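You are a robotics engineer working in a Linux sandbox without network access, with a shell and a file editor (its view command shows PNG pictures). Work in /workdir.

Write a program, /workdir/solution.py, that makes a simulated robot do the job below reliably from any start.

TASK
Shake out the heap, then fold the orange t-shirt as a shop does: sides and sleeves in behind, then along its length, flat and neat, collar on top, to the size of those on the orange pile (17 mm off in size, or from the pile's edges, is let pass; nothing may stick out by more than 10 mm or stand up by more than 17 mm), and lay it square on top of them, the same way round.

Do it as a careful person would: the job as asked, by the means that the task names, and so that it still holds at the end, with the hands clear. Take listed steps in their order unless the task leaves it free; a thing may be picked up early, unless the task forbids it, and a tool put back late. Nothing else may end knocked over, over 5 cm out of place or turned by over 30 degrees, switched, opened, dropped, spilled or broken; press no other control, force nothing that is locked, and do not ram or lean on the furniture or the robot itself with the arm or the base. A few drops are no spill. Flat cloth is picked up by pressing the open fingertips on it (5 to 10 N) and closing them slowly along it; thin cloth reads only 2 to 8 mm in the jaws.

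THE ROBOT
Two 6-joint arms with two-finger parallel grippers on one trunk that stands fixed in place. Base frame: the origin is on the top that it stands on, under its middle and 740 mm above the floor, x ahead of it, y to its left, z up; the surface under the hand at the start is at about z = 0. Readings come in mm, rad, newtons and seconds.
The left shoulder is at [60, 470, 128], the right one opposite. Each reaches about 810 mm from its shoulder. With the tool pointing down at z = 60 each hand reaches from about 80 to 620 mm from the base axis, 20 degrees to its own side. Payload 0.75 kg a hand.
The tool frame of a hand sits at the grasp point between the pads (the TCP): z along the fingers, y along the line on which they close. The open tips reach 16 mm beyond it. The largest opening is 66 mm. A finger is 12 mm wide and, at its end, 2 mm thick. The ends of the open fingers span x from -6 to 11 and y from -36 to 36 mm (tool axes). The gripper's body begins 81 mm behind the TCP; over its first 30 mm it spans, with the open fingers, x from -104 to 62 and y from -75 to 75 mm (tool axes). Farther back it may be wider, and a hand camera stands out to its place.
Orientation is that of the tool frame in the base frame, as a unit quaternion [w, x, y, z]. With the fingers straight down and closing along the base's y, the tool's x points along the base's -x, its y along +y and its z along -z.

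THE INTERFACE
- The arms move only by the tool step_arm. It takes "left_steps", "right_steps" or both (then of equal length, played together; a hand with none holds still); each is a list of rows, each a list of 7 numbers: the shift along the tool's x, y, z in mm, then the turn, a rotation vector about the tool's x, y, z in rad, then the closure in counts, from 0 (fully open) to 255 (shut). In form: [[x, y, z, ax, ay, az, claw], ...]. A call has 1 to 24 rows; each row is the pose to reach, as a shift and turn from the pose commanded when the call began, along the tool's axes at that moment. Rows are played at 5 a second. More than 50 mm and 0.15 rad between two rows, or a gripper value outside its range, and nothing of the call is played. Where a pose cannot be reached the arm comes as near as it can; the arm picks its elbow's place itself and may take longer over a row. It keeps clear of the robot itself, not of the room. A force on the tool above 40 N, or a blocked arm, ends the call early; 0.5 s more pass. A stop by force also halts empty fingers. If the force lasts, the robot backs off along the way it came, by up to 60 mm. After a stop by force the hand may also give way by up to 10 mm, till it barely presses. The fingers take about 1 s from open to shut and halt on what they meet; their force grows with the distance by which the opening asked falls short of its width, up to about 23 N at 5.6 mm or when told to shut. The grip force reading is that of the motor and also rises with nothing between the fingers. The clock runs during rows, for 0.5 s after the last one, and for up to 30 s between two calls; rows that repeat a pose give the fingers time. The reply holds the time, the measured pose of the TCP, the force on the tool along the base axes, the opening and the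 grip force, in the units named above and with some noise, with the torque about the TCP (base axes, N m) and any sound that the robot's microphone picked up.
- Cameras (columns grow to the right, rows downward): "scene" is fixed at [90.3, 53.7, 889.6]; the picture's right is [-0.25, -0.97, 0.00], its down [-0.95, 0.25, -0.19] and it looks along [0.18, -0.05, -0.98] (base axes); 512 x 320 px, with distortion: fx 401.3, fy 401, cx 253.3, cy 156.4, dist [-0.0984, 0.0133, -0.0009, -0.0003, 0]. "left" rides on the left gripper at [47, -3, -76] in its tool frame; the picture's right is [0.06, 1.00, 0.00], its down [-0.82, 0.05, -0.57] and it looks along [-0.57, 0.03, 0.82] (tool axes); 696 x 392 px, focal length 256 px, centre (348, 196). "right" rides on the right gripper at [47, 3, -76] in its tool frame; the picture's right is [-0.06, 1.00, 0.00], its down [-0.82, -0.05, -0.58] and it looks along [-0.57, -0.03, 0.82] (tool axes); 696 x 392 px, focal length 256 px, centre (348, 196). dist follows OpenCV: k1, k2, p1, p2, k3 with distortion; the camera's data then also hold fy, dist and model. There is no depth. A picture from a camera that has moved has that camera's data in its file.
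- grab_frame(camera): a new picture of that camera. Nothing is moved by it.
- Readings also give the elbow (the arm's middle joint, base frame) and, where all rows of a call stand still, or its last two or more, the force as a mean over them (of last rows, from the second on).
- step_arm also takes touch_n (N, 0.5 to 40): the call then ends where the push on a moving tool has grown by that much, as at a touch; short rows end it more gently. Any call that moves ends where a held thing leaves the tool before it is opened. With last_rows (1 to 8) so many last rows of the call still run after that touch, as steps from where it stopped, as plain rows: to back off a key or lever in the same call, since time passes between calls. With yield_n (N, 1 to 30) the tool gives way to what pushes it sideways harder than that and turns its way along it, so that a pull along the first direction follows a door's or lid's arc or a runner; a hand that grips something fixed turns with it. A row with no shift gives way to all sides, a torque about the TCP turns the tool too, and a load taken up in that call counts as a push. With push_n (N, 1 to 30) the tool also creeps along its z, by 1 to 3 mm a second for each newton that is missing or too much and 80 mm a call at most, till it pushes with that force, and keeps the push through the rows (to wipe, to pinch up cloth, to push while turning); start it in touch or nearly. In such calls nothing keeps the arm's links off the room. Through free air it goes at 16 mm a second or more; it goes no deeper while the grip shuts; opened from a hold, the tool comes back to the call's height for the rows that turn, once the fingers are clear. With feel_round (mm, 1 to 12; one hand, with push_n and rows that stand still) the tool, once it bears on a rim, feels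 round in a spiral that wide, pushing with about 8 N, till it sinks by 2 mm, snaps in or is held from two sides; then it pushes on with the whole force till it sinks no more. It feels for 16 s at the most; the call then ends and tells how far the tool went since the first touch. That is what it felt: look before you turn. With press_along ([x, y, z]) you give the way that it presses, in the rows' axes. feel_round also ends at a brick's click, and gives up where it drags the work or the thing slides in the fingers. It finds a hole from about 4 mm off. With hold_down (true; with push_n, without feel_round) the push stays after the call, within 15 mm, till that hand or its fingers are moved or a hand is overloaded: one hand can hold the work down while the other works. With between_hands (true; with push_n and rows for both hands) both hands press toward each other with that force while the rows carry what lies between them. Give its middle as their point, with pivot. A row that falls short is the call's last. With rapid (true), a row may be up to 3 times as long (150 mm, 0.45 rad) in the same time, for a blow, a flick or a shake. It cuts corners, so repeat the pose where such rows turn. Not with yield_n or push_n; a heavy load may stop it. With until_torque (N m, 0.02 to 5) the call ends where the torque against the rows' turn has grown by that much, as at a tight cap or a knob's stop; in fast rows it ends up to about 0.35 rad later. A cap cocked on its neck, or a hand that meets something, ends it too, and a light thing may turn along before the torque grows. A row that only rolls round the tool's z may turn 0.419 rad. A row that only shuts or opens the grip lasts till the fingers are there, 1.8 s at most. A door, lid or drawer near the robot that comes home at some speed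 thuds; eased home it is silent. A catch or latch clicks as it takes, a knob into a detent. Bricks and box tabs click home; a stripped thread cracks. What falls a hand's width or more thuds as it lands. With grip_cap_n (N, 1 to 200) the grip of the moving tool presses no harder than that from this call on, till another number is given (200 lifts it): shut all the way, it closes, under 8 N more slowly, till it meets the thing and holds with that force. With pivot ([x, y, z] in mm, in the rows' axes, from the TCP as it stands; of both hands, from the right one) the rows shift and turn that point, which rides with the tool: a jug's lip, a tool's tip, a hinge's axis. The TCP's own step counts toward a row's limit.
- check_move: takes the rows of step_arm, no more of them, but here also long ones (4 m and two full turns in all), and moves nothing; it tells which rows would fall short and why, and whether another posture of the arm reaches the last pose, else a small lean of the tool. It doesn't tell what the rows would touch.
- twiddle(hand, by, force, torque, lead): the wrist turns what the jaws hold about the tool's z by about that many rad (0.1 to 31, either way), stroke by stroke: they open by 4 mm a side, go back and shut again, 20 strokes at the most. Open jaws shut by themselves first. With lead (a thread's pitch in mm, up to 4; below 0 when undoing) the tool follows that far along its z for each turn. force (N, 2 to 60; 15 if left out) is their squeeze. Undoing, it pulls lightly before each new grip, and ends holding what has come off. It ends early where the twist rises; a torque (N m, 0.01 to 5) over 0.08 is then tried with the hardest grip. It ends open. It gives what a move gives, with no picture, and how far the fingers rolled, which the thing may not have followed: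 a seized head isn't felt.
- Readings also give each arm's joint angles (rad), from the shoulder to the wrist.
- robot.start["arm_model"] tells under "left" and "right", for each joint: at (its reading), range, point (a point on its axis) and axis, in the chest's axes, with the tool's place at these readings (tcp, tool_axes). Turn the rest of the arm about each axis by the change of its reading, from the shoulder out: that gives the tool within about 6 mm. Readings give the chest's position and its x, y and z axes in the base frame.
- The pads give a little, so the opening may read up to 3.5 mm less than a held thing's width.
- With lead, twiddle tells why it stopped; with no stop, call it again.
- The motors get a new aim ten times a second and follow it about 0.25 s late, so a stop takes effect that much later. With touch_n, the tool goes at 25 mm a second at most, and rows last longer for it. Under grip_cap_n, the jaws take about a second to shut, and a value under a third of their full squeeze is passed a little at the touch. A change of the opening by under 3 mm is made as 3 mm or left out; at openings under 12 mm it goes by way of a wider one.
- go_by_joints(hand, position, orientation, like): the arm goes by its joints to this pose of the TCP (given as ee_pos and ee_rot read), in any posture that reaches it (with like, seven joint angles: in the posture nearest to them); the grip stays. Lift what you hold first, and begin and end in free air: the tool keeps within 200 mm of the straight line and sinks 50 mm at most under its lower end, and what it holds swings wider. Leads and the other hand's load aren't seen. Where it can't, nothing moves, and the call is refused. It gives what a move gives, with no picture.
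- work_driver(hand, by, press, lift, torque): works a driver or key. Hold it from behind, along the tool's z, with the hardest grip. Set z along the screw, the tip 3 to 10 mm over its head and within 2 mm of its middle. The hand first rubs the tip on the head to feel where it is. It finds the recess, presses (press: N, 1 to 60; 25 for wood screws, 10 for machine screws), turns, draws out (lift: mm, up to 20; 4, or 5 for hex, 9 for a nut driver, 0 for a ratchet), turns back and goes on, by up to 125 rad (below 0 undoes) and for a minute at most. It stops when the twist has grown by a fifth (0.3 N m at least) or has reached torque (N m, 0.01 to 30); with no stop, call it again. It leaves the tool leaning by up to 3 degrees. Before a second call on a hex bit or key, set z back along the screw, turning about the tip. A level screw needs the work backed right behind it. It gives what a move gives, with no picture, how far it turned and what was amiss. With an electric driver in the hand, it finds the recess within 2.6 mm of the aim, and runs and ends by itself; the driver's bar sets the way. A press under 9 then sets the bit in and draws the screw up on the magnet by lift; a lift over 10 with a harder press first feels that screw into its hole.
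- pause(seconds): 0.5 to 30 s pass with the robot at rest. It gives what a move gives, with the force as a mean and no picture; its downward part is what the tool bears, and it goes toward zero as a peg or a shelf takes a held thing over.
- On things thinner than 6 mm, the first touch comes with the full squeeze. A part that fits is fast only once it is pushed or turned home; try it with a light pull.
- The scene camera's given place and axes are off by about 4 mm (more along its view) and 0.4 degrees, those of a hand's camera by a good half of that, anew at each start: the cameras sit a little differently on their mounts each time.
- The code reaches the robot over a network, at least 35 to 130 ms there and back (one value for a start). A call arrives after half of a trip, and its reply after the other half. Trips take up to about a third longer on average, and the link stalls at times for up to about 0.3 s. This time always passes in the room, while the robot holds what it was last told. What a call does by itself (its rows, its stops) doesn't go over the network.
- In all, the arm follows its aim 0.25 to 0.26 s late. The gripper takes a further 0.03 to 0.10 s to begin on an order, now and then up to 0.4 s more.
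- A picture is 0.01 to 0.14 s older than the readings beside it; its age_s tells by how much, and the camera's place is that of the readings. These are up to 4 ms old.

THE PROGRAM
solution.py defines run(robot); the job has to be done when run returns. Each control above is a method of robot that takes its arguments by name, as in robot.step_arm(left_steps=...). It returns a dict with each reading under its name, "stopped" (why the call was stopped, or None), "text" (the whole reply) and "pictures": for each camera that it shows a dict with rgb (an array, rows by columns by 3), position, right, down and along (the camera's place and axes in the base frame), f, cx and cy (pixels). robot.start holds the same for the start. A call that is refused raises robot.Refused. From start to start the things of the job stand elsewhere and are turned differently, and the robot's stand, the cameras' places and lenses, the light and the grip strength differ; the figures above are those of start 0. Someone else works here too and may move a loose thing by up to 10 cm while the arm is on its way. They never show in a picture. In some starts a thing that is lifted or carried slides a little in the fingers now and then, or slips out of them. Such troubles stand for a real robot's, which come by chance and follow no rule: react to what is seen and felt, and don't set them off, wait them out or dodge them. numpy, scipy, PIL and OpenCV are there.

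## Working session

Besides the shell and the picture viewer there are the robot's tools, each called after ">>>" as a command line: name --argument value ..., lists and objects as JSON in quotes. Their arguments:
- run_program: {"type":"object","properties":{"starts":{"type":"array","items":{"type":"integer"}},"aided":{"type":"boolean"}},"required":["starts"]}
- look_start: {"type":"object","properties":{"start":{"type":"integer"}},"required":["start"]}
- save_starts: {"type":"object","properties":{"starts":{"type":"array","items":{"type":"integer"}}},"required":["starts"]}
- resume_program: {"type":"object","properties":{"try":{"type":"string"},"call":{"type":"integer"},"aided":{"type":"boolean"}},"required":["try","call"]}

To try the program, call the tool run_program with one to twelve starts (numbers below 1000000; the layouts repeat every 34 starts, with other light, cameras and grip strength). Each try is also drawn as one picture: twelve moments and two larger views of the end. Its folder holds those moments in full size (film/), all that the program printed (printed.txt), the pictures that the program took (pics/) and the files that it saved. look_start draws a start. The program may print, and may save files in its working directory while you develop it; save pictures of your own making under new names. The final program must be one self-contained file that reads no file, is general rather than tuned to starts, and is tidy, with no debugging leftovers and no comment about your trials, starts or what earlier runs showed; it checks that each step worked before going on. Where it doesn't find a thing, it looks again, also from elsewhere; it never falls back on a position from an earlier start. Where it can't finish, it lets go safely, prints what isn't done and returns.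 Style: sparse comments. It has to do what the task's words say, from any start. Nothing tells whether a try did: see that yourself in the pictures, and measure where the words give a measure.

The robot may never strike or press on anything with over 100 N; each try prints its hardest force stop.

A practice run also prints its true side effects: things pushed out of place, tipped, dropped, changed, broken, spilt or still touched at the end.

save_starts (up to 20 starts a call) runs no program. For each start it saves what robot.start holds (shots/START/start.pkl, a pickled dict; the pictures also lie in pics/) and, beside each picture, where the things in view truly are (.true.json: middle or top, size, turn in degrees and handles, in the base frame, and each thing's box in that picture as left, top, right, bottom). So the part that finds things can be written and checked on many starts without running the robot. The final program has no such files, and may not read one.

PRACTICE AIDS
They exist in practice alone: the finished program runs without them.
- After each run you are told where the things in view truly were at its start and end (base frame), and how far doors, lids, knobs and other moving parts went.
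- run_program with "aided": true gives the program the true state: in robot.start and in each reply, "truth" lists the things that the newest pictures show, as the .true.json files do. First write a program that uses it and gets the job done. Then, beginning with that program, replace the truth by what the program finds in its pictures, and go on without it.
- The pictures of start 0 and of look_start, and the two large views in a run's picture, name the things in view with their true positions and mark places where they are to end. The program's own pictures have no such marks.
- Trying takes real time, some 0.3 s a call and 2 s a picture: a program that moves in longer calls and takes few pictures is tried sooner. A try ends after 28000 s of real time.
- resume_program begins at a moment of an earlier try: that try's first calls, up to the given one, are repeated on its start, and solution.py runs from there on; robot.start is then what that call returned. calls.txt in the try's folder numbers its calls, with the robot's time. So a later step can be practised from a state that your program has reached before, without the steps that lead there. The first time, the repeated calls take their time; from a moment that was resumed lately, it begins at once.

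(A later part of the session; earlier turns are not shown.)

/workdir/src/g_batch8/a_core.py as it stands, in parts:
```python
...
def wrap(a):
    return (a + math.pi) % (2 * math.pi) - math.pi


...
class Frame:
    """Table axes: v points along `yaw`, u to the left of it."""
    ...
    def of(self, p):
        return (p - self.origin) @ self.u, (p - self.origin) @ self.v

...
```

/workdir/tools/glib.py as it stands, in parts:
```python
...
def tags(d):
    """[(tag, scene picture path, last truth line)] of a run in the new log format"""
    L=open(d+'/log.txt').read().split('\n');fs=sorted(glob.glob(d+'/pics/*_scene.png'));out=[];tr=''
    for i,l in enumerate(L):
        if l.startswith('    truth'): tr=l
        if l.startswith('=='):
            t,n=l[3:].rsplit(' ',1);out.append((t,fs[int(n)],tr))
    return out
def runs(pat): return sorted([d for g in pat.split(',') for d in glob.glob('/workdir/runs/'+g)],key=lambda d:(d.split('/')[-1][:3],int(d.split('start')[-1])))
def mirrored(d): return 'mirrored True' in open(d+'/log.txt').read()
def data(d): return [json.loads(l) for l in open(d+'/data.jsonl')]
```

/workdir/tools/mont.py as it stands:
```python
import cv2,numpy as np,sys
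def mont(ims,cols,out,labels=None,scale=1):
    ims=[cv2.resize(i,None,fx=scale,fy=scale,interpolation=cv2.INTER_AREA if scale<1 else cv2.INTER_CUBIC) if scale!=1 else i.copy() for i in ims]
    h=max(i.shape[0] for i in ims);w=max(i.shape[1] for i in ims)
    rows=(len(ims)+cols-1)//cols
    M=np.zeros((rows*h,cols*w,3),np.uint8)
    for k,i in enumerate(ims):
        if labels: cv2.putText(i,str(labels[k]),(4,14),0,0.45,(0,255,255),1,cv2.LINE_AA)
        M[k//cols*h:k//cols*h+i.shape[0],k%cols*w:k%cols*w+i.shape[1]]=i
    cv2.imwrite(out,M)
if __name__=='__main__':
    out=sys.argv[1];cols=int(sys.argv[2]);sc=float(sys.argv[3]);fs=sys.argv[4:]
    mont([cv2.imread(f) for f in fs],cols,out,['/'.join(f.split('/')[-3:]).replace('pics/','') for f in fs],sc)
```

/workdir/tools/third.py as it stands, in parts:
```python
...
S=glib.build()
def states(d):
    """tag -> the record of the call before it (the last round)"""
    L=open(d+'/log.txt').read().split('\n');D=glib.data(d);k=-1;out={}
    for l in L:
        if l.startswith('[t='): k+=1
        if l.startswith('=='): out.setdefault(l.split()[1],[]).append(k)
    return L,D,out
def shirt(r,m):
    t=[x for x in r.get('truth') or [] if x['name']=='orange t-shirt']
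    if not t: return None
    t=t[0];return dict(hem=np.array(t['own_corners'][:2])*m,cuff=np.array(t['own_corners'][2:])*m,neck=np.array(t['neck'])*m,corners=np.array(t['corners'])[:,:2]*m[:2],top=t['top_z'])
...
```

```bash
cd /workdir; cat > tools/towlog.py <<'E'
import sys,re; sys.path.insert(0,'/workdir/tools')
import numpy as np,glib
from third import states,shirt,S
from scipy.spatial.transform import Rotation as Ro
for d in glib.runs(sys.argv[1]):
    L,D,T=states(d);m=np.array([1,-1,1]) if glib.mirrored(d) else np.ones(3);n=int(d.split('start')[-1])
    def pile(r):
        t=[x for x in r.get('truth') or [] if x['name']=='folded orange t-shirt' and x['centre'][2]>30]
        if t: return S.Frame((np.array(t[0]['centre'])*m)[:2],(np.radians(t[0]['yaw_deg'] if 'yaw_deg' in t[0] else t[0]['yaw'])+np.pi/2)*m[1])
    if 'stack' not in T: continue
    k0=T['stack'][-1];P=next((pile(r) for r in D[k0::-1] if pile(r)),None)
    if P is None: print(n,'no pile');continue
    nm={'left':'right','right':'left'} if m[1]<0 else {'left':'left','right':'right'}
    name={k:t for t,ks in T.items() for k in ks};print(n)
    f=lambda Q:str([[int(round(v)) for v in P.of(np.array(q)[:2])] for q in Q]).replace(' ','')
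    for k in range(k0+4,min(len(D),T.get('laid',[999])[-1]+1)):
        r=D[k];s=shirt(r,m);p=pile(r)
        tip=[(np.array(r[nm[h]+'_ee_pos'])+16*Ro.from_quat(np.roll(r[nm[h]+'_ee_rot'],-1)).as_matrix()[:,2])*m for h in ('left','right')]
        cmd=[np.array(r['cmd'][h][0]) for h in ('left','right')]
        C=sorted(s['corners'],key=lambda q:P.of(q)[1]) if s else []
        print('  ',name.get(k,'').ljust(7),'tips',f(tip),'z',[int(q[2]) for q in tip],'cz',[int(q[2]) for q in cmd],'op',[r[nm[h]+'_opening'] for h in('left','right')],
          *(('C',f(sorted(C[:2],key=lambda q:P.of(q)[0])+sorted(C[2:],key=lambda q:P.of(q)[0])),'N',f([s['neck']]),'H',f(s['hem']),s['top']) if s else ()),*(('P',f([p.origin]),round(np.degrees(S.wrap(p.yaw-P.yaw)))) if p else ()))
E
python3 - <<'E'
import json
D=[json.loads(l) for l in open('/workdir/runs/031_start579/data.jsonl')]
print(json.dumps(D[-1]['truth'])[:1500])
E
python3 tools/towlog.py '031_start583,031_start590,031_start586,031_start578,031_start599,031_start602'
```

```text
[{"name": "orange t-shirt", "centre": [355.0, 297.0, 61.0], "corners": [[472.0, 349.0, 72.0], [269.0, 430.0, 53.0], [194.0, 273.0, 37.0], [407.0, 181.0, 59.0]], "top_z": 85.0, "own_corners": [[218.0, 321.0, 50.0], [253.0, 387.0, 54.0], [318.0, 264.0, 66.0], [386.0, 314.0, 56.0]], "lies_open": 0.3, "neck": [280.0, 306.0, 65.0]}, {"name": "folded orange t-shirt", "centre": [347.0, 293.0, 39.0], "size": [189.0, 229.0, 21.0], "yaw": 69.0, "tilt": 0, "foot_top_z": [29.0, 50.0]}, {"name": "folded orange t-shirt", "centre": [335.0, 295.0, 18.0], "size": [189.0, 229.0, 21.0], "yaw": 69.0, "tilt": 0, "foot_top_z": [6.0, 30.0]}, {"name": "shirt board", "centre": [346.0, 292.0, 4.0], "size": [230.0, 280.0, 8.0], "yaw": 70.0, "tilt": 0, "foot_top_z": [0.0, 8.0]}]
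578
   towed   tips [[-191,169],[-218,25]] z [17, 16] cz [35, 35] op [6.9, 7.1] C [[-395,41],[-211,15],[-350,218],[-187,188]] N [[-365,144]] H [[-373,113],[-355,183]] 46.0 P [[0,0]] 0
   towed   tips [[-145,204],[-144,56]] z [90, 99] cz [101, 102] op [6.9, 6.7] C [[-281,30],[-128,54],[-280,211],[-145,224]] N [[-284,133]] H [[-277,105],[-276,175]] 115.0 P [[0,0]] 0
           tips [[97,32],[-36,-18]] z [91, 64] cz [94, 86] op [6.9, 6.7] C [[-49,-32],[113,32],[-95,132],[77,177]] N [[0,159]] H [[-21,143],[50,159]] 112.0 P [[0,0]] 0
   towing  tips [[94,21],[-44,-21]] z [92, 64] cz [94, 86] op [6.9, 6.7] C [[-57,-34],[110,20],[-91,135],[83,170]] N [[5,156]] H [[-16,141],[54,151]] 111.0 P [[0,0]] 0
   towing  tips [[70,-21],[-73,-30]] z [82, 75] cz [83, 103] op [6.9, 6.2] C [[-89,-41],[86,-37],[-84,137],[95,130]] N [[15,144]] H [[-13,132],[60,126]] 99.0 P [[0,-1]] 1
   towing  tips [[74,-35],[-71,-52]] z [74, 77] cz [79, 105] op [6.9, 6.2] C [[-87,-64],[90,-49],[-92,122],[91,119]] N [[7,134]] H [[-17,121],[57,118]] 93.0 P [[0,-1]] 1
   towed   tips [[76,-69],[-67,-87]] z [75, 76] cz [79, 103] op [6.9, 6.2] C [[-84,-99],[94,-84],[-92,88],[104,86]] N [[11,101]] H [[-14,86],[61,84]] 96.0 P [[0,-1]] 1
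   landed  tips [[78,-66],[-67,-87]] z [68, 72] cz [72, 96] op [6.9, 6.2] C [[-84,-98],[96,-82],[-92,88],[104,85]] N [[11,101]] H [[-14,86],[61,84]] 89.0 P [[0,-1]] 1
           tips [[78,-67],[-93,-90]] z [68, 84] cz [72, 110] op [6.9, 36.3] C [[-89,-101],[96,-82],[-92,88],[104,86]] N [[10,101]] H [[-14,86],[61,84]] 90.0 P [[0,-1]] 1
           tips [[78,-67],[-94,-89]] z [68, 167] cz [72, 200] op [6.9, 36.3] C [[-89,-101],[95,-82],[-92,88],[104,86]] N [[10,101]] H [[-14,86],[61,84]] 90.0 P [[0,-1]] 1
           tips [[77,-94],[-93,-90]] z [78, 170] cz [84, 200] op [35.9, 36.3] C [[-87,-103],[94,-94],[-92,88],[104,86]] N [[10,101]] H [[-14,86],[61,84]] 86.0 P [[0,-1]] 1
           tips [[72,-101],[-93,-89]] z [163, 170] cz [174, 200] op [35.9, 36.3] C [[-87,-103],[93,-93],[-92,88],[104,86]] N [[10,101]] H [[-14,86],[61,84]] 86.0 P [[0,-1]] 1
           tips [[232,219],[-787,154]] z [240, 233] cz [246, 247] op [66.0, 65.8] C [[-87,-103],[93,-93],[-92,88],[104,86]] N [[10,101]] H [[-14,86],[61,84]] 86.0 P [[0,-1]] 1
   laid    tips [[258,221],[-806,130]] z [243, 234] cz [250, 250] op [66.0, 65.8] C [[-87,-103],[93,-93],[-92,88],[104,86]] N [[10,101]] H [[-14,86],[61,84]] 86.0 P [[0,-1]] 1
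583
   towed   tips [[205,247],[249,111]] z [11, 14] cz [35, 35] op [6.7, 7.4] C [[243,84],[423,172],[192,250],[344,330]] N [[337,211]] H [[398,205],[353,294]] 51.0 P [[0,0]] 0
   towed   tips [[101,256],[127,111]] z [90, 101] cz [107, 104] op [6.1, 7.2] C [[119,86],[262,97],[89,256],[235,276]] N [[228,165]] H [[248,141],[230,239]] 135.0 P [[0,0]] 0
   towing  tips [[-76,40],[39,4]] z [95, 71] cz [100, 86] op [4.6, 7.4] C [[-99,42],[62,-27],[-80,190],[99,153]] N [[30,151]] H [[55,157],[-47,173]] 123.0 P [[0,0]] 0
   towing  tips [[-62,4],[60,-13]] z [81, 72] cz [85, 96] op [4.6, 7.2] C [[-87,7],[86,-42],[-83,164],[95,149]] N [[30,140]] H [[52,146],[-50,144]] 110.0 P [[0,0]] 0
   towing  tips [[-65,-25],[58,-40]] z [78, 95] cz [81, 102] op [4.6, 7.2] C [[-89,-22],[84,-70],[-81,141],[100,124]] N [[35,111]] H [[60,127],[-39,130]] 112.0 P [[0,0]] 0
   towed   tips [[-70,-57],[55,-68]] z [74, 76] cz [78, 81] op [4.6, 7.2] C [[-90,-57],[80,-99],[-95,114],[95,106]] N [[26,85]] H [[53,103],[-51,112]] 104.0 P [[0,0]] 0
   landed  tips [[-70,-60],[55,-71]] z [70, 72] cz [72, 74] op [4.6, 7.2] C [[-90,-60],[80,-101],[-96,112],[95,104]] N [[26,83]] H [[52,101],[-53,110]] 100.0 P [[0,0]] 0
           tips [[-70,-61],[81,-70]] z [70, 64] cz [72, 91] op [4.6, 35.5] C [[-93,-58],[95,-101],[-101,101],[88,109]] N [[22,82]] H [[46,102],[-59,103]] 100.0 P [[4,-5]] -7
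           tips [[-70,-61],[112,-25]] z [70, 154] cz [72, 181] op [4.6, 35.5] C [[-93,-58],[94,-102],[-101,101],[88,109]] N [[22,82]] H [[46,102],[-59,103]] 100.0 P [[4,-5]] -7
           tips [[-69,-87],[113,-24]] z [80, 153] cz [83, 181] op [35.5, 35.5] C [[-86,-79],[95,-103],[-101,101],[88,109]] N [[22,82]] H [[46,102],[-59,103]] 91.0 P [[4,-5]] -7
           tips [[-70,-89],[113,-24]] z [156, 153] cz [173, 181] op [35.5, 35.5] C [[-86,-79],[95,-103],[-101,101],[88,109]] N [[22,82]] H [[46,102],[-59,103]] 91.0 P [[4,-5]] -7
   laid    tips [[-286,-96],[674,373]] z [238, 246] cz [250, 250] op [65.9, 65.9] C [[-86,-79],[95,-103],[-101,101],[88,109]] N [[22,82]] H [[46,102],[-59,103]] 91.0 P [[4,-5]] -7
586
   towed   tips [[-166,281],[-214,141]] z [27, 28] cz [45, 45] op [8.3, 8.1] C [[-377,164],[-189,111],[-312,333],[-156,299]] N [[-353,240]] H [[-347,215],[-302,268]] 57.0 P [[0,0]] 0
   towed   tips [[-117,274],[-165,132]] z [92, 100] cz [102, 101] op [8.3, 8.1] C [[-288,109],[-141,103],[-245,298],[-106,292]] N [[-274,198]] H [[-260,179],[-220,236]] 124.0 P [[0,0]] 0
   towing  tips [[72,18],[-94,13]] z [89, 71] cz [94, 84] op [7.6, 8.1] C [[-97,-16],[97,31],[-133,156],[69,182]] N [[-43,165]] H [[-62,160],[13,150]] 116.0 P [[0,0]] -1
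   towing  tips [[63,-13],[-105,-2]] z [80, 73] cz [85, 94] op [7.6, 7.8] C [[-109,-30],[88,0],[-130,143],[72,161]] N [[-39,151]] H [[-60,146],[14,134]] 108.0 P [[0,-2]] -1
   towing  tips [[62,-37],[-106,-20]] z [77, 76] cz [83, 99] op [7.6, 7.8] C [[-110,-48],[86,-24],[-127,129],[78,140]] N [[-36,137]] H [[-71,125],[17,118]] 106.0 P [[0,-2]] -1
   towed   tips [[64,-72],[-103,-50]] z [73, 95] cz [80, 97] op [7.6, 7.6] C [[-107,-77],[87,-58],[-128,100],[76,105]] N [[-39,112]] H [[-76,95],[15,82]] 114.0 P [[0,-2]] -1
   landed  tips [[64,-73],[-102,-52]] z [70, 71] cz [76, 71] op [7.6, 7.6] C [[-106,-78],[87,-60],[-127,102],[76,104]] N [[-39,111]] H [[-76,94],[15,81]] 100.0 P [[0,-2]] -1
           tips [[64,-74],[-132,-52]] z [70, 81] cz [76, 81] op [7.6, 35.9] C [[-107,-92],[87,-60],[-127,101],[77,104]] N [[-38,111]] H [[-76,93],[15,81]] 100.0 P [[0,-2]] -1
           tips [[64,-74],[-133,-52]] z [70, 143] cz [76, 171] op [7.6, 35.9] C [[-107,-92],[87,-60],[-127,101],[77,104]] N [[-38,111]] H [[-76,93],[15,81]] 100.0 P [[0,-2]] -1
           tips [[64,-100],[-133,-52]] z [78, 146] cz [87, 171] op [35.9, 35.9] C [[-107,-93],[79,-85],[-127,101],[76,105]] N [[-39,111]] H [[-76,93],[15,81]] 84.0 P [[0,-2]] -1
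           tips [[66,-104],[-133,-52]] z [160, 146] cz [177, 171] op [35.9, 35.9] C [[-107,-93],[79,-85],[-127,101],[76,105]] N [[-39,111]] H [[-76,93],[15,81]] 84.0 P [[0,-2]] -1
           tips [[274,323],[-734,343]] z [239, 242] cz [246, 246] op [66.0, 66.0] C [[-107,-93],[79,-85],[-127,101],[76,105]] N [[-39,111]] H [[-76,93],[15,81]] 84.0
   laid    tips [[305,319],[-759,323]] z [242, 246] cz [250, 250] op [66.0, 66.0] C [[-107,-93],[79,-85],[-127,101],[76,105]] N [[-39,111]] H [[-76,93],[15,81]] 84.0
590
   towed   tips [[268,137],[298,19]] z [16, 22] cz [35, 35] op [3.8, 6.7] C [[285,3],[476,16],[269,155],[453,179]] N [[468,86]] H [[461,72],[451,141]] 52.0 P [[0,0]] 0
   towed   tips [[134,244],[128,125]] z [92, 94] cz [102, 96] op [3.7, 6.7] C [[107,122],[259,64],[139,263],[294,221]] N [[276,132]] H [[264,123],[279,188]] 116.0 P [[0,0]] 0
           tips [[-118,72],[-1,17]] z [96, 79] cz [93, 86] op [3.5, 6.6] C [[-131,78],[6,-8],[-55,216],[87,150]] N [[31,175]] H [[36,164],[-26,192]] 113.0 P [[-2,-4]] -1
   towing  tips [[-101,8],[30,-11]] z [96, 75] cz [93, 86] op [3.5, 6.7] C [[-115,9],[42,-35],[-88,167],[70,151]] N [[17,153]] H [[19,143],[-52,152]] 112.0 P [[-2,-4]] -1
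   towing  tips [[-76,-26],[59,-23]] z [82, 72] cz [78, 92] op [3.5, 6.7] C [[-90,-29],[75,-44],[-95,137],[73,146]] N [[17,148]] H [[18,136],[-56,131]] 98.0 P [[-2,-4]] -1
   towing  tips [[-72,-48],[63,-51]] z [79, 95] cz [74, 98] op [3.5, 6.6] C [[-87,-51],[81,-72],[-81,117],[87,120]] N [[31,120]] H [[34,116],[-42,121]] 104.0 P [[-2,-4]] -1
   towed   tips [[-74,-72],[60,-73]] z [72, 78] cz [69, 77] op [3.5, 6.6] C [[-89,-75],[78,-95],[-81,112],[87,101]] N [[30,102]] H [[33,99],[-42,106]] 92.0 P [[-2,-5]] -1
   landed  tips [[-74,-72],[61,-75]] z [72, 70] cz [65, 68] op [3.5, 6.6] C [[-89,-76],[81,-92],[-81,112],[87,100]] N [[30,102]] H [[33,99],[-42,106]] 92.0 P [[-2,-5]] -1
           tips [[-78,-74],[89,-78]] z [71, 58] cz [65, 87] op [3.5, 36.5] C [[-92,-76],[70,-104],[-86,105],[82,100]] N [[25,100]] H [[29,97],[-48,101]] 93.0 P [[0,-9]] -5
           tips [[-78,-74],[110,-66]] z [70, 153] cz [65, 177] op [3.5, 36.5] C [[-92,-76],[69,-104],[-87,106],[82,100]] N [[25,100]] H [[29,97],[-48,101]] 93.0 P [[0,-9]] -5
           tips [[-77,-101],[111,-65]] z [80, 153] cz [76, 177] op [35.5, 36.5] C [[-89,-85],[70,-104],[-87,106],[82,100]] N [[25,100]] H [[29,97],[-48,101]] 93.0 P [[0,-9]] -5
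           tips [[-79,-102],[112,-65]] z [156, 153] cz [166, 177] op [35.5, 36.5] C [[-89,-85],[70,-104],[-87,106],[82,100]] N [[25,100]] H [[29,97],[-48,101]] 93.0 P [[0,-9]] -5
   laid    tips [[-290,-8],[783,83]] z [249, 249] cz [250, 250] op [65.9, 65.9] C [[-89,-85],[70,-104],[-87,106],[82,100]] N [[25,100]] H [[29,97],[-48,101]] 93.0 P [[0,-9]] -5
599
           tips [[241,268],[300,135]] z [36, 10] cz [33, 25] op [55.9, 7.6] C [[280,114],[472,174],[228,264],[412,339]] N [[436,232]] H [[445,222],[424,292]] 45.0 P [[0,0]] 0
           tips [[247,268],[300,134]] z [4, 12] cz [-4, 25] op [0.0, 7.2] C [[279,113],[472,174],[231,257],[412,339]] N [[436,232]] H [[445,222],[424,292]] 46.0 P [[0,0]] 0
           tips [[239,267],[300,134]] z [10, 12] cz [25, 25] op [0.0, 7.2] C [[279,113],[472,174],[230,265],[412,339]] N [[436,232]] H [[445,222],[424,292]] 46.0 P [[0,0]] 0
           tips [[240,267],[300,134]] z [23, 12] cz [24, 25] op [64.2, 7.2] C [[279,113],[472,174],[227,262],[412,339]] N [[436,232]] H [[445,222],[424,292]] 47.0 P [[0,0]] 0
           tips [[249,270],[300,134]] z [4, 13] cz [-4, 25] op [1.9, 7.2] C [[279,112],[472,182],[236,255],[399,345]] N [[432,236]] H [[442,227],[416,297]] 48.0 P [[0,0]] 0
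           tips [[244,269],[300,133]] z [15, 13] cz [25, 25] op [1.9, 7.2] C [[279,112],[470,187],[229,259],[392,348]] N [[429,240]] H [[438,231],[411,301]] 48.0 P [[0,0]] 0
   towed   tips [[242,270],[299,135]] z [27, 17] cz [35, 35] op [1.9, 7.2] C [[278,114],[469,192],[227,258],[386,350]] N [[426,244]] H [[436,234],[407,303]] 52.0 P [[0,0]] 0
   towed   tips [[51,236],[126,108]] z [95, 88] cz [91, 101] op [1.9, 7.2] C [[107,87],[255,179],[48,228],[148,320]] N [[205,221]] H [[215,217],[175,277]] 126.0 P [[0,0]] 0
   towing  tips [[-38,106],[114,63]] z [82, 84] cz [80, 97] op [1.9, 6.8] C [[-37,83],[123,37],[-23,232],[156,207]] N [[91,203]] H [[101,207],[27,221]] 113.0 P [[0,0]] 0
   towing  tips [[-37,70],[117,57]] z [83, 88] cz [79, 93] op [1.9, 6.8] C [[-36,49],[130,35],[-50,203],[132,211]] N [[69,195]] H [[79,201],[2,200]] 116.0 P [[0,0]] 0
   towing  tips [[-42,55],[112,36]] z [74, 85] cz [74, 82] op [1.9, 6.8] C [[-41,35],[125,18],[-46,192],[136,192]] N [[73,182]] H [[83,187],[4,188]] 111.0 P [[0,-1]] 0
   towed   tips [[-45,28],[108,12]] z [75, 69] cz [74, 72] op [1.9, 6.8] C [[-43,8],[122,-5],[-54,160],[125,178]] N [[69,165]] H [[74,169],[-3,158]] 103.0 P [[0,-1]] 0
   landed  tips [[-43,23],[108,11]] z [73, 69] cz [68, 72] op [1.9, 6.8] C [[-42,3],[122,-5],[-55,158],[124,178]] N [[67,164]] H [[73,168],[-6,155]] 101.0 P [[-1,-1]] 0
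           tips [[-43,23],[135,15]] z [72, 53] cz [68, 87] op [1.9, 35.7] C [[-38,6],[135,-16],[-55,158],[122,179]] N [[70,166]] H [[74,170],[-6,155]] 101.0 P [[-1,-1]] 0
           tips [[-43,23],[181,48]] z [72, 151] cz [68, 177] op [1.9, 35.7] C [[-39,6],[135,-16],[-55,158],[122,179]] N [[70,166]] H [[74,170],[-6,155]] 101.0 P [[-1,-1]] 0
           tips [[-92,-38],[182,50]] z [75, 149] cz [75, 177] op [1.9, 35.7] C [[-85,-55],[98,-38],[-108,111],[71,136]] N [[0,133]] H [[5,135],[-71,116]] 100.0 P [[-4,-4]] -2
   alone   tips [[-91,-41],[182,50]] z [73, 149] cz [68, 177] op [1.9, 35.7] C [[-85,-59],[98,-38],[-112,108],[69,136]] N [[-1,133]] H [[3,135],[-74,116]] 98.0 P [[-4,-4]] -2
           tips [[-92,-70],[182,50]] z [79, 150] cz [78, 177] op [36.1, 35.7] C [[-82,-68],[99,-37],[-111,109],[69,136]] N [[-1,133]] H [[3,135],[-74,115]] 87.0 P [[-4,-4]] -2
           tips [[-92,-73],[181,50]] z [161, 150] cz [168, 177] op [36.1, 35.7] C [[-82,-68],[99,-37],[-111,109],[69,136]] N [[-1,133]] H [[3,135],[-74,115]] 87.0 P [[-4,-4]] -2
           tips [[-149,-49],[845,286]] z [239, 234] cz [245, 246] op [66.1, 66.1] C [[-82,-68],[99,-37],[-111,109],[69,136]] N [[-1,133]] H [[3,135],[-74,115]] 87.0 P [[-4,-4]] -2
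   laid    tips [[-152,-47],[850,317]] z [243, 240] cz [250, 250] op [66.1, 66.1] C [[-82,-68],[99,-37],[-111,109],[69,136]] N [[-1,133]] H [[3,135],[-74,115]] 87.0 P [[-4,-4]] -2
602
           tips [[-158,394],[-212,267]] z [120, 129] cz [118, 118] op [55.4, 55.6] C [[-389,307],[-197,245],[-319,495],[-139,420]] N [[-305,396]] H [[-369,365],[-330,453]] 53.0 P [[0,0]] 0
           tips [[-160,395],[-211,266]] z [37, 43] cz [32, 32] op [55.4, 55.6] C [[-389,307],[-196,245],[-319,495],[-139,420]] N [[-305,396]] H [[-369,365],[-330,453]] 53.0 P [[0,0]] 0
           tips [[-160,401],[-206,268]] z [12, 12] cz [3, 3] op [7.7, 8.1] C [[-385,306],[-191,253],[-312,493],[-145,417]] N [[-330,415]] H [[-365,363],[-323,452]] 38.0 P [[0,0]] 0
           tips [[-156,396],[-214,270]] z [13, 15] cz [25, 25] op [7.5, 7.2] C [[-387,312],[-198,254],[-308,496],[-142,413]] N [[-324,422]] H [[-365,370],[-320,456]] 39.0 P [[0,0]] 0
   towed   tips [[-157,396],[-216,272]] z [20, 24] cz [35, 35] op [7.2, 6.8] C [[-388,312],[-200,256],[-308,496],[-143,414]] N [[-325,422]] H [[-365,370],[-320,456]] 43.0 P [[0,0]] 0
           tips [[46,206],[-101,207]] z [67, 50] cz [72, 68] op [6.8, 7.2] C [[-118,190],[62,198],[-122,378],[77,369]] N [[1,358]] H [[-61,376],[34,366]] 94.0 P [[0,0]] 0
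   towed   tips [[45,156],[-101,156]] z [95, 84] cz [98, 94] op [6.8, 7.0] C [[-118,139],[61,148],[-126,312],[74,301]] N [[-3,289]] H [[-63,308],[30,297]] 122.0 P [[0,0]] 0
   towing  tips [[43,107],[-102,105]] z [89, 95] cz [87, 94] op [6.8, 6.8] C [[-107,82],[58,98],[-139,258],[59,254]] N [[-16,239]] H [[-77,255],[16,248]] 116.0 P [[0,0]] 0
   towing  tips [[48,73],[-99,77]] z [80, 78] cz [78, 80] op [6.8, 6.9] C [[-103,55],[63,64],[-132,238],[70,233]] N [[-6,220]] H [[-69,237],[27,228]] 107.0 P [[-1,-2]] 0
   towing  tips [[51,50],[-97,49]] z [76, 78] cz [76, 79] op [6.8, 6.9] C [[-100,27],[65,40],[-138,208],[64,211]] N [[-7,191]] H [[-75,210],[22,206]] 102.0 P [[1,-8]] 1
   towed   tips [[50,23],[-93,28]] z [74, 68] cz [75, 76] op [6.8, 6.9] C [[-96,7],[64,14],[-127,196],[75,187]] N [[6,162]] H [[-63,193],[30,187]] 100.0 P [[0,-9]] 1
   landed  tips [[49,22],[-93,27]] z [71, 68] cz [70, 77] op [6.8, 6.9] C [[-101,12],[64,12],[-127,195],[76,187]] N [[7,161]] H [[-63,193],[31,187]] 98.0 P [[0,-9]] 1
           tips [[49,22],[-132,20]] z [71, 80] cz [70, 87] op [6.8, 36.1] C [[-119,1],[64,12],[-127,195],[76,186]] N [[7,160]] H [[-63,192],[31,186]] 98.0 P [[0,-9]] 1
           tips [[49,22],[-130,18]] z [71, 161] cz [70, 177] op [6.8, 36.1] C [[-119,1],[64,12],[-127,195],[76,186]] N [[8,159]] H [[-63,192],[32,185]] 97.0 P [[0,-9]] 1
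           tips [[76,-52],[-130,18]] z [75, 163] cz [77, 177] op [6.8, 36.1] C [[-95,-47],[90,-64],[-73,150],[110,109]] N [[54,111]] H [[-13,137],[78,122]] 101.0 P [[1,-12]] 3
   alone   tips [[75,-55],[-129,18]] z [72, 164] cz [70, 177] op [6.8, 36.1] C [[-95,-49],[90,-67],[-71,149],[110,108]] N [[55,110]] H [[-12,135],[80,120]] 97.0 P [[1,-12]] 3
           tips [[77,-81],[-129,18]] z [79, 164] cz [81, 177] op [35.8, 36.1] C [[-94,-49],[85,-89],[-71,149],[111,107]] N [[55,110]] H [[-12,135],[79,120]] 85.0 P [[1,-12]] 3
           tips [[77,-84],[-129,18]] z [162, 164] cz [171, 177] op [35.8, 36.1] C [[-94,-49],[85,-88],[-71,149],[111,107]] N [[55,110]] H [[-12,135],[79,120]] 85.0 P [[1,-12]] 3
           tips [[326,316],[-557,646]] z [240, 239] cz [242, 242] op [65.7, 65.8] C [[-94,-49],[85,-88],[-71,149],[111,107]] N [[55,110]] H [[-12,135],[79,120]] 85.0
   laid    tips [[391,290],[-619,621]] z [248, 248] cz [250, 250] op [65.7, 65.8] C [[-94,-49],[85,-88],[-71,149],[111,107]] N [[55,110]] H [[-12,135],[79,120]] 85.0
```

```bash
cd /workdir; cat > /tmp/v.py <<'E'
import sys,glob; sys.path.insert(0,'/workdir/tools')
import glib,cv2
from mont import mont
ims=[];lab=[]
for n in (579,583,590,599,578,586):
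    d=f'/workdir/runs/031_start{n}';T={t:p for t,p,_ in glib.tags(d)};k=int(T['stack'].split('/')[-1][:3])
    fs=[f for f in sorted(glob.glob(d+'/pics/*_left.png')) if int(f.split('/')[-1][:3])>k]
    tw=[p for t,p,_ in glib.tags(d) if t=='towing'][0];k2=int(tw.split('/')[-1][:3])
    pre=[f for f in fs if int(f.split('/')[-1][:3])<k2]
    for f in (pre[0],pre[-1],fs[len(pre)+2]): ims.append(cv2.imread(f));lab.append(f'{n} '+f.split('/')[-1])
mont(ims,3,'/workdir/view/a.png',lab,0.9)
E
python3 /tmp/v.py; for n in 579 583 590 599 578 586; do echo $n; awk '/== stack/{f=1} /== towed/{f=0} f' runs/031_start$n/log.txt | grep -v truth | grep "align\|GRIP\|push_n\|strain" | cut -c1-160; done
```

```text
579
tow run 75 lead 140 axle 96.0 via [-180   60] cost 131 strain 24 askew 0.0 radius 81
    strain 1
    align left [-3. -2.] rim 0.5
    align right [1. 7.] rim 0.3
[t=211.2 r=1456] 17r ['push_n'] | l [172,-53,13] e[5,-3,-3] op 8.5 F[0,4,9] | r [321,-52,13] e[-5,8,-5] op 7.0 F[-3,-2,11]
GRIP left op 8.1 in 19 side 4
GRIP right op 6.7 in 22 side -7
583
tow run 50 lead 140 axle 160.0 via [   0 -120] cost 72 strain 11 askew 0.0 radius 97
    strain 1
    align left [-19. -16.] rim -0.1
    align right [-11.  11.] rim -0.3
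[t=211.8 r=1487] 17r ['push_n'] | l [204,-63,13] e[7,-4,-6] op 7.2 F[0,7,9] | r [363,-38,13] e[-7,8,-6] op 7.8 F[0,1,12]
GRIP left op 7.0 in 20 side 3
GRIP right op 7.4 in 21 side -5
590
tow run 25 lead 140 axle 160.0 via [-180    0] cost 106 strain 25 askew 0.0 radius 37
    strain 1
    align left [-3. 10.] rim 0.5
    align right [-8. 13.] rim 1.3
[t=204.4 r=1484] 17r ['push_n'] | l [206,-47,13] e[4,6,-8] op 6.6 F[-1,2,9] | r [329,-42,13] e[-1,5,-3] op 8.2 F[-1,2,12]
GRIP left op 6.2 in 14 side 3
GRIP right op 7.0 in 19 side -6
599
tow run 50 lead 140 axle 96.0 via [   0 -120] cost 103 strain 20 askew 0.0 radius 127
    strain 1
    align left [-4.  9.] rim -1.5
    align right [5. 4.] rim 1.5
[t=203.7 r=1422] 17r ['push_n'] | l [136,60,13] e[3,-3,-9] op 0.0 F[-2,3,15] | r [296,42,13] e[-9,11,-5] op 8.0 F[-4,-6,9]
GRIP left op 0.0 in 19 side -2
GRIP right op 7.6 in 21 side -5
    strain 1
    align left [-4.  9.] rim None
[t=209.6 r=1520] 17r ['push_n','press_along'] | l [143,49,13] e[-1,3,-9] op 0.0 F[-2,12,23]
GRIP left op 0.0 in 22 side 1
    strain 1
    align left [-4.  9.] rim None
[t=216.0 r=1613] 17r ['push_n','press_along'] | l [142,45,13] e[-2,4,-8] op 1.9 F[-2,4,6]
GRIP left op 1.9 in 25 side -1
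578
tow run 25 lead 140 axle 160.0 via [60  0] cost 92 strain 22 askew 0.0 radius 66
    strain 1
    align left [ 3. 10.] rim -1.3
    align right [-9. 11.] rim 1.5
[t=173.6 r=1217] 17r ['push_n'] | l [290,84,13] e[0,-8,-9] op 8.3 F[1,-1,11] | r [133,39,13] e[9,8,-1] op 8.1 F[1,-5,9]
GRIP left op 7.1 in 22 side -2
GRIP right op 7.6 in 19 side 1
586
tow run 50 lead 140 axle 160.0 via [60  0] cost 68 strain 14 askew 0.0 radius 103
    strain 10
    align left [ 8. -2.] rim -0.5
    align right [18. -9.] rim 0.5
[t=178.0 r=1196] 17r ['push_n'] | l [259,63,13] e[4,-8,-8] op 8.5 F[1,0,9] | r [118,14,13] e[5,9,-8] op 8.3 F[1,-7,8]
GRIP left op 8.3 in 23 side -2
GRIP right op 8.1 in 20 side 1Traceback (most recent call last):
  File "/tmp/v.py", line 10, in <module>
    for f in (pre[0],pre[-1],fs[len(pre)+2]): ims.append(cv2.imread(f));lab.append(f'{n} '+f.split('/')[-1])
                             ~~^^^^^^^^^^^^
IndexError: list index out of range
```

View /workdir/view/a.png

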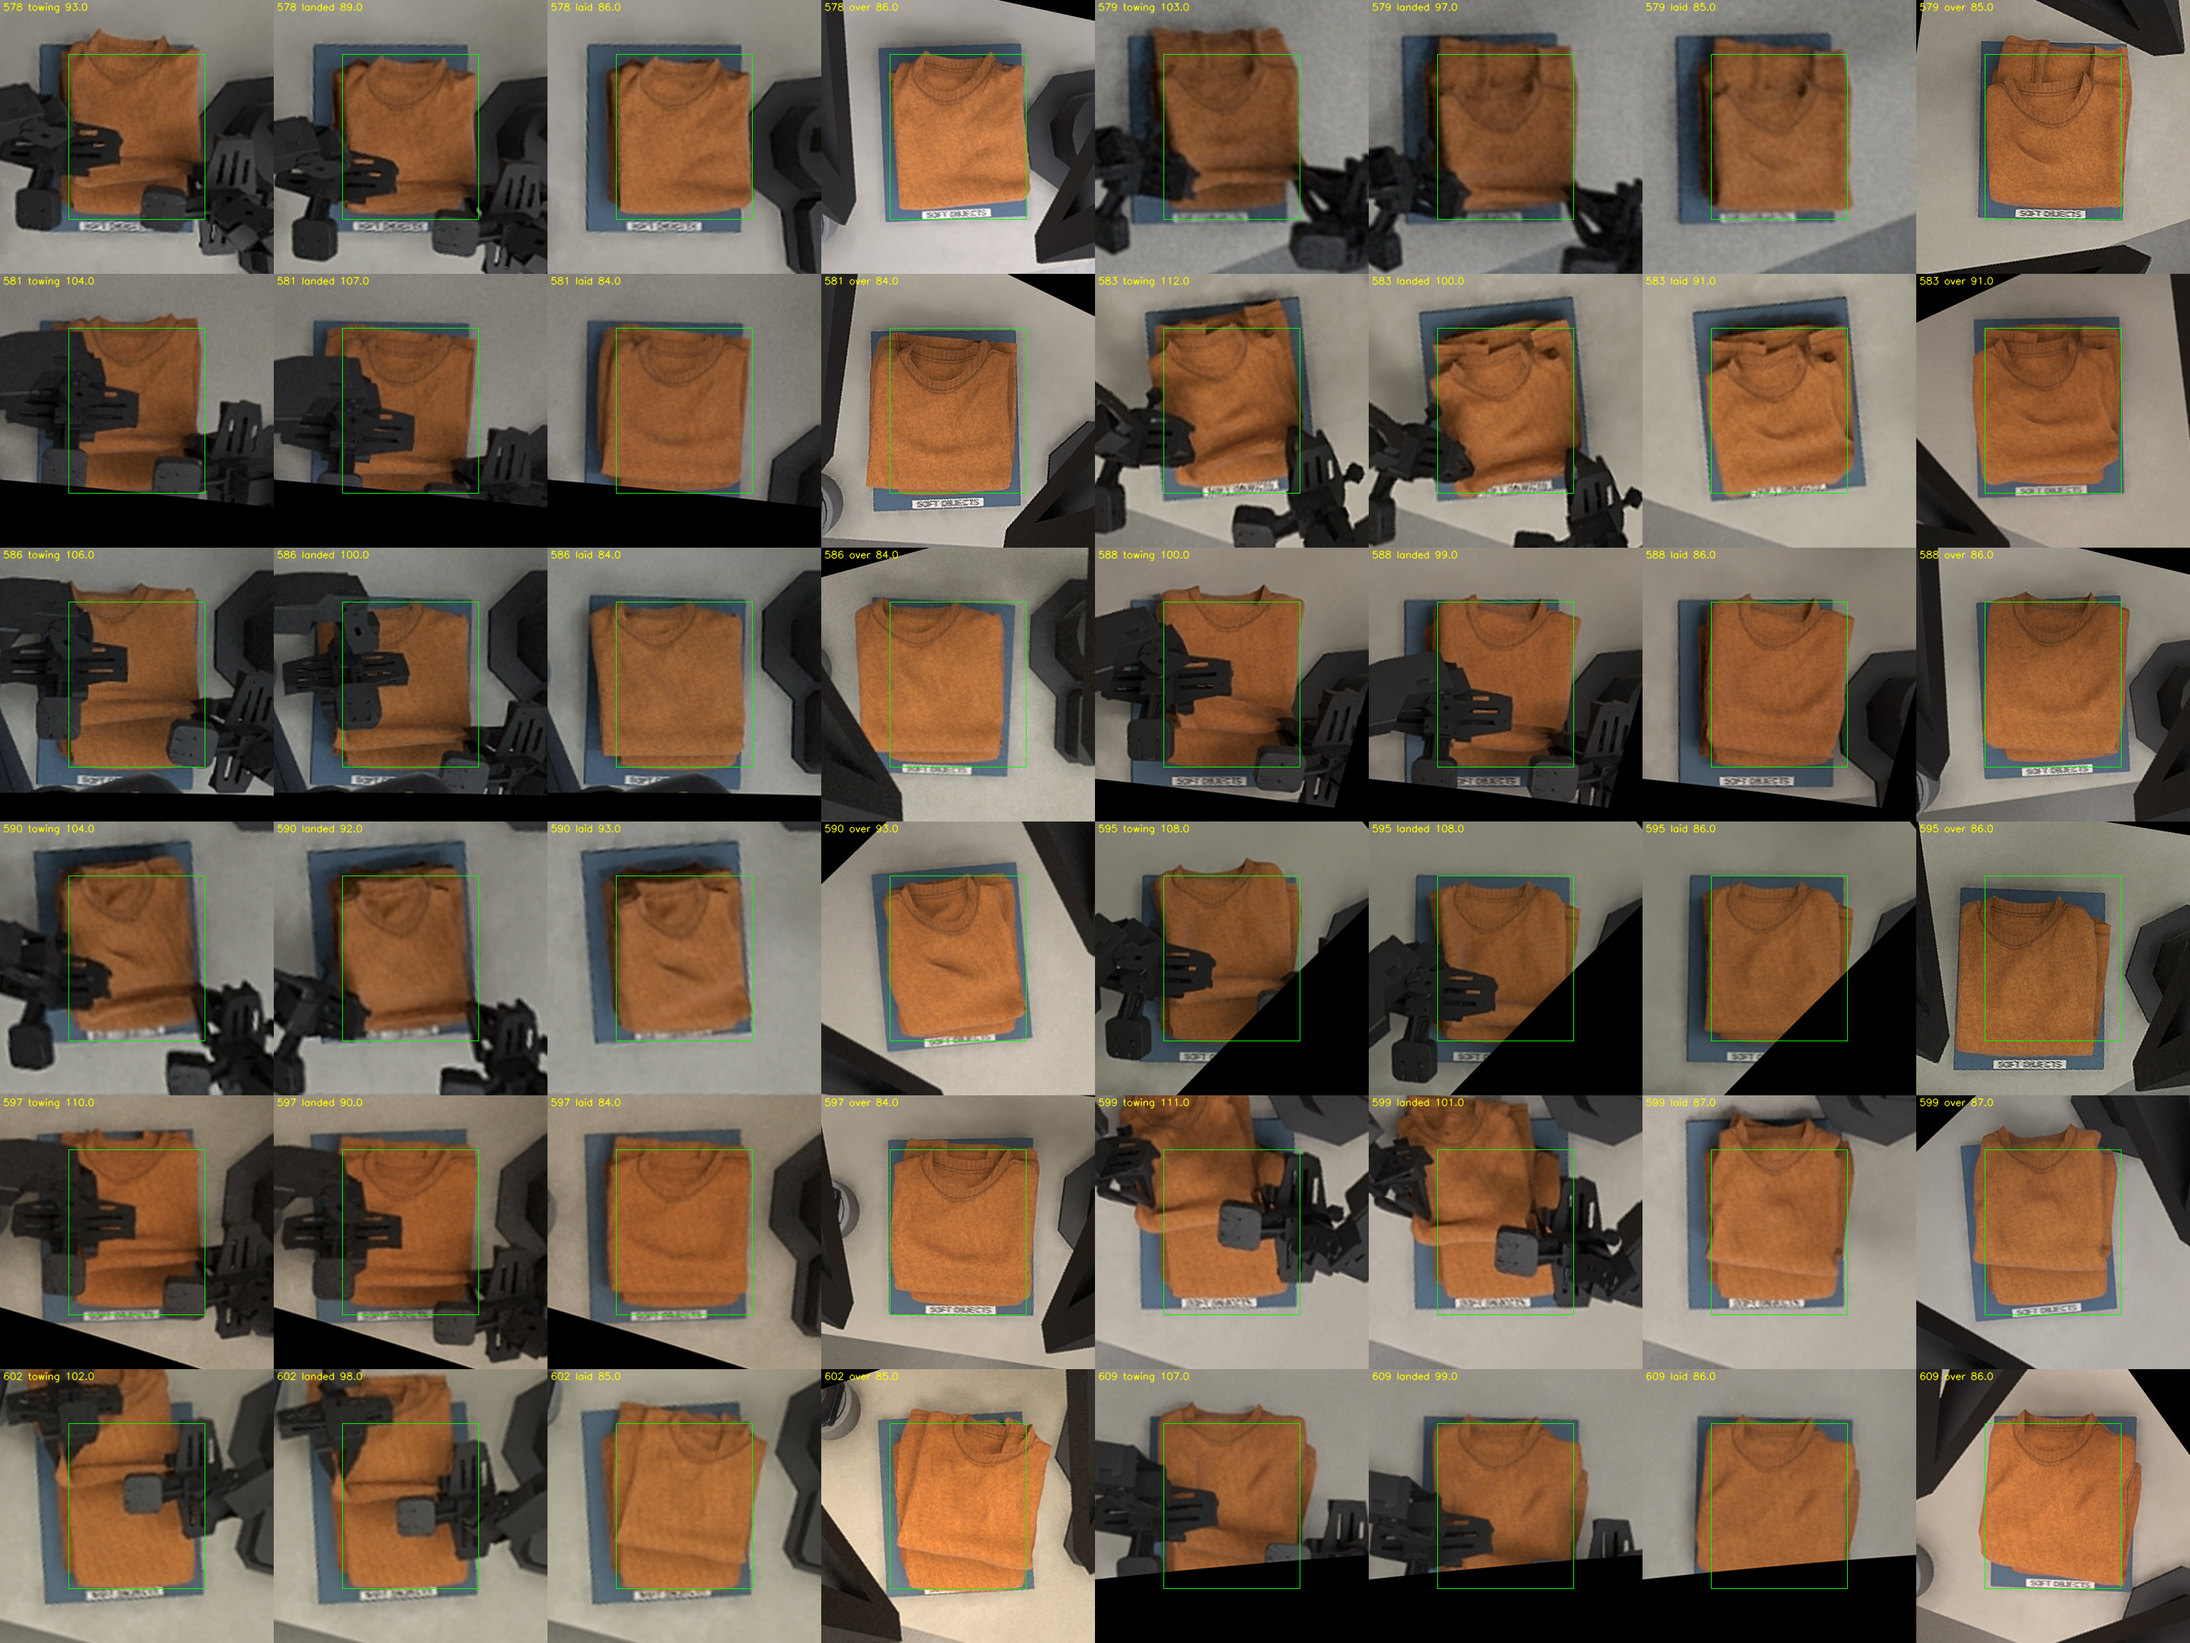

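```bash
cd /workdir; sed -i "s#glob.glob(d+'/pics/\*_left.png')#glob.glob(d+'/pics/*_'+('right' if glib.mirrored(d) else 'left')+'.png')#" /tmp/v.py; python3 /tmp/v.py
```

```text
(no output)
```

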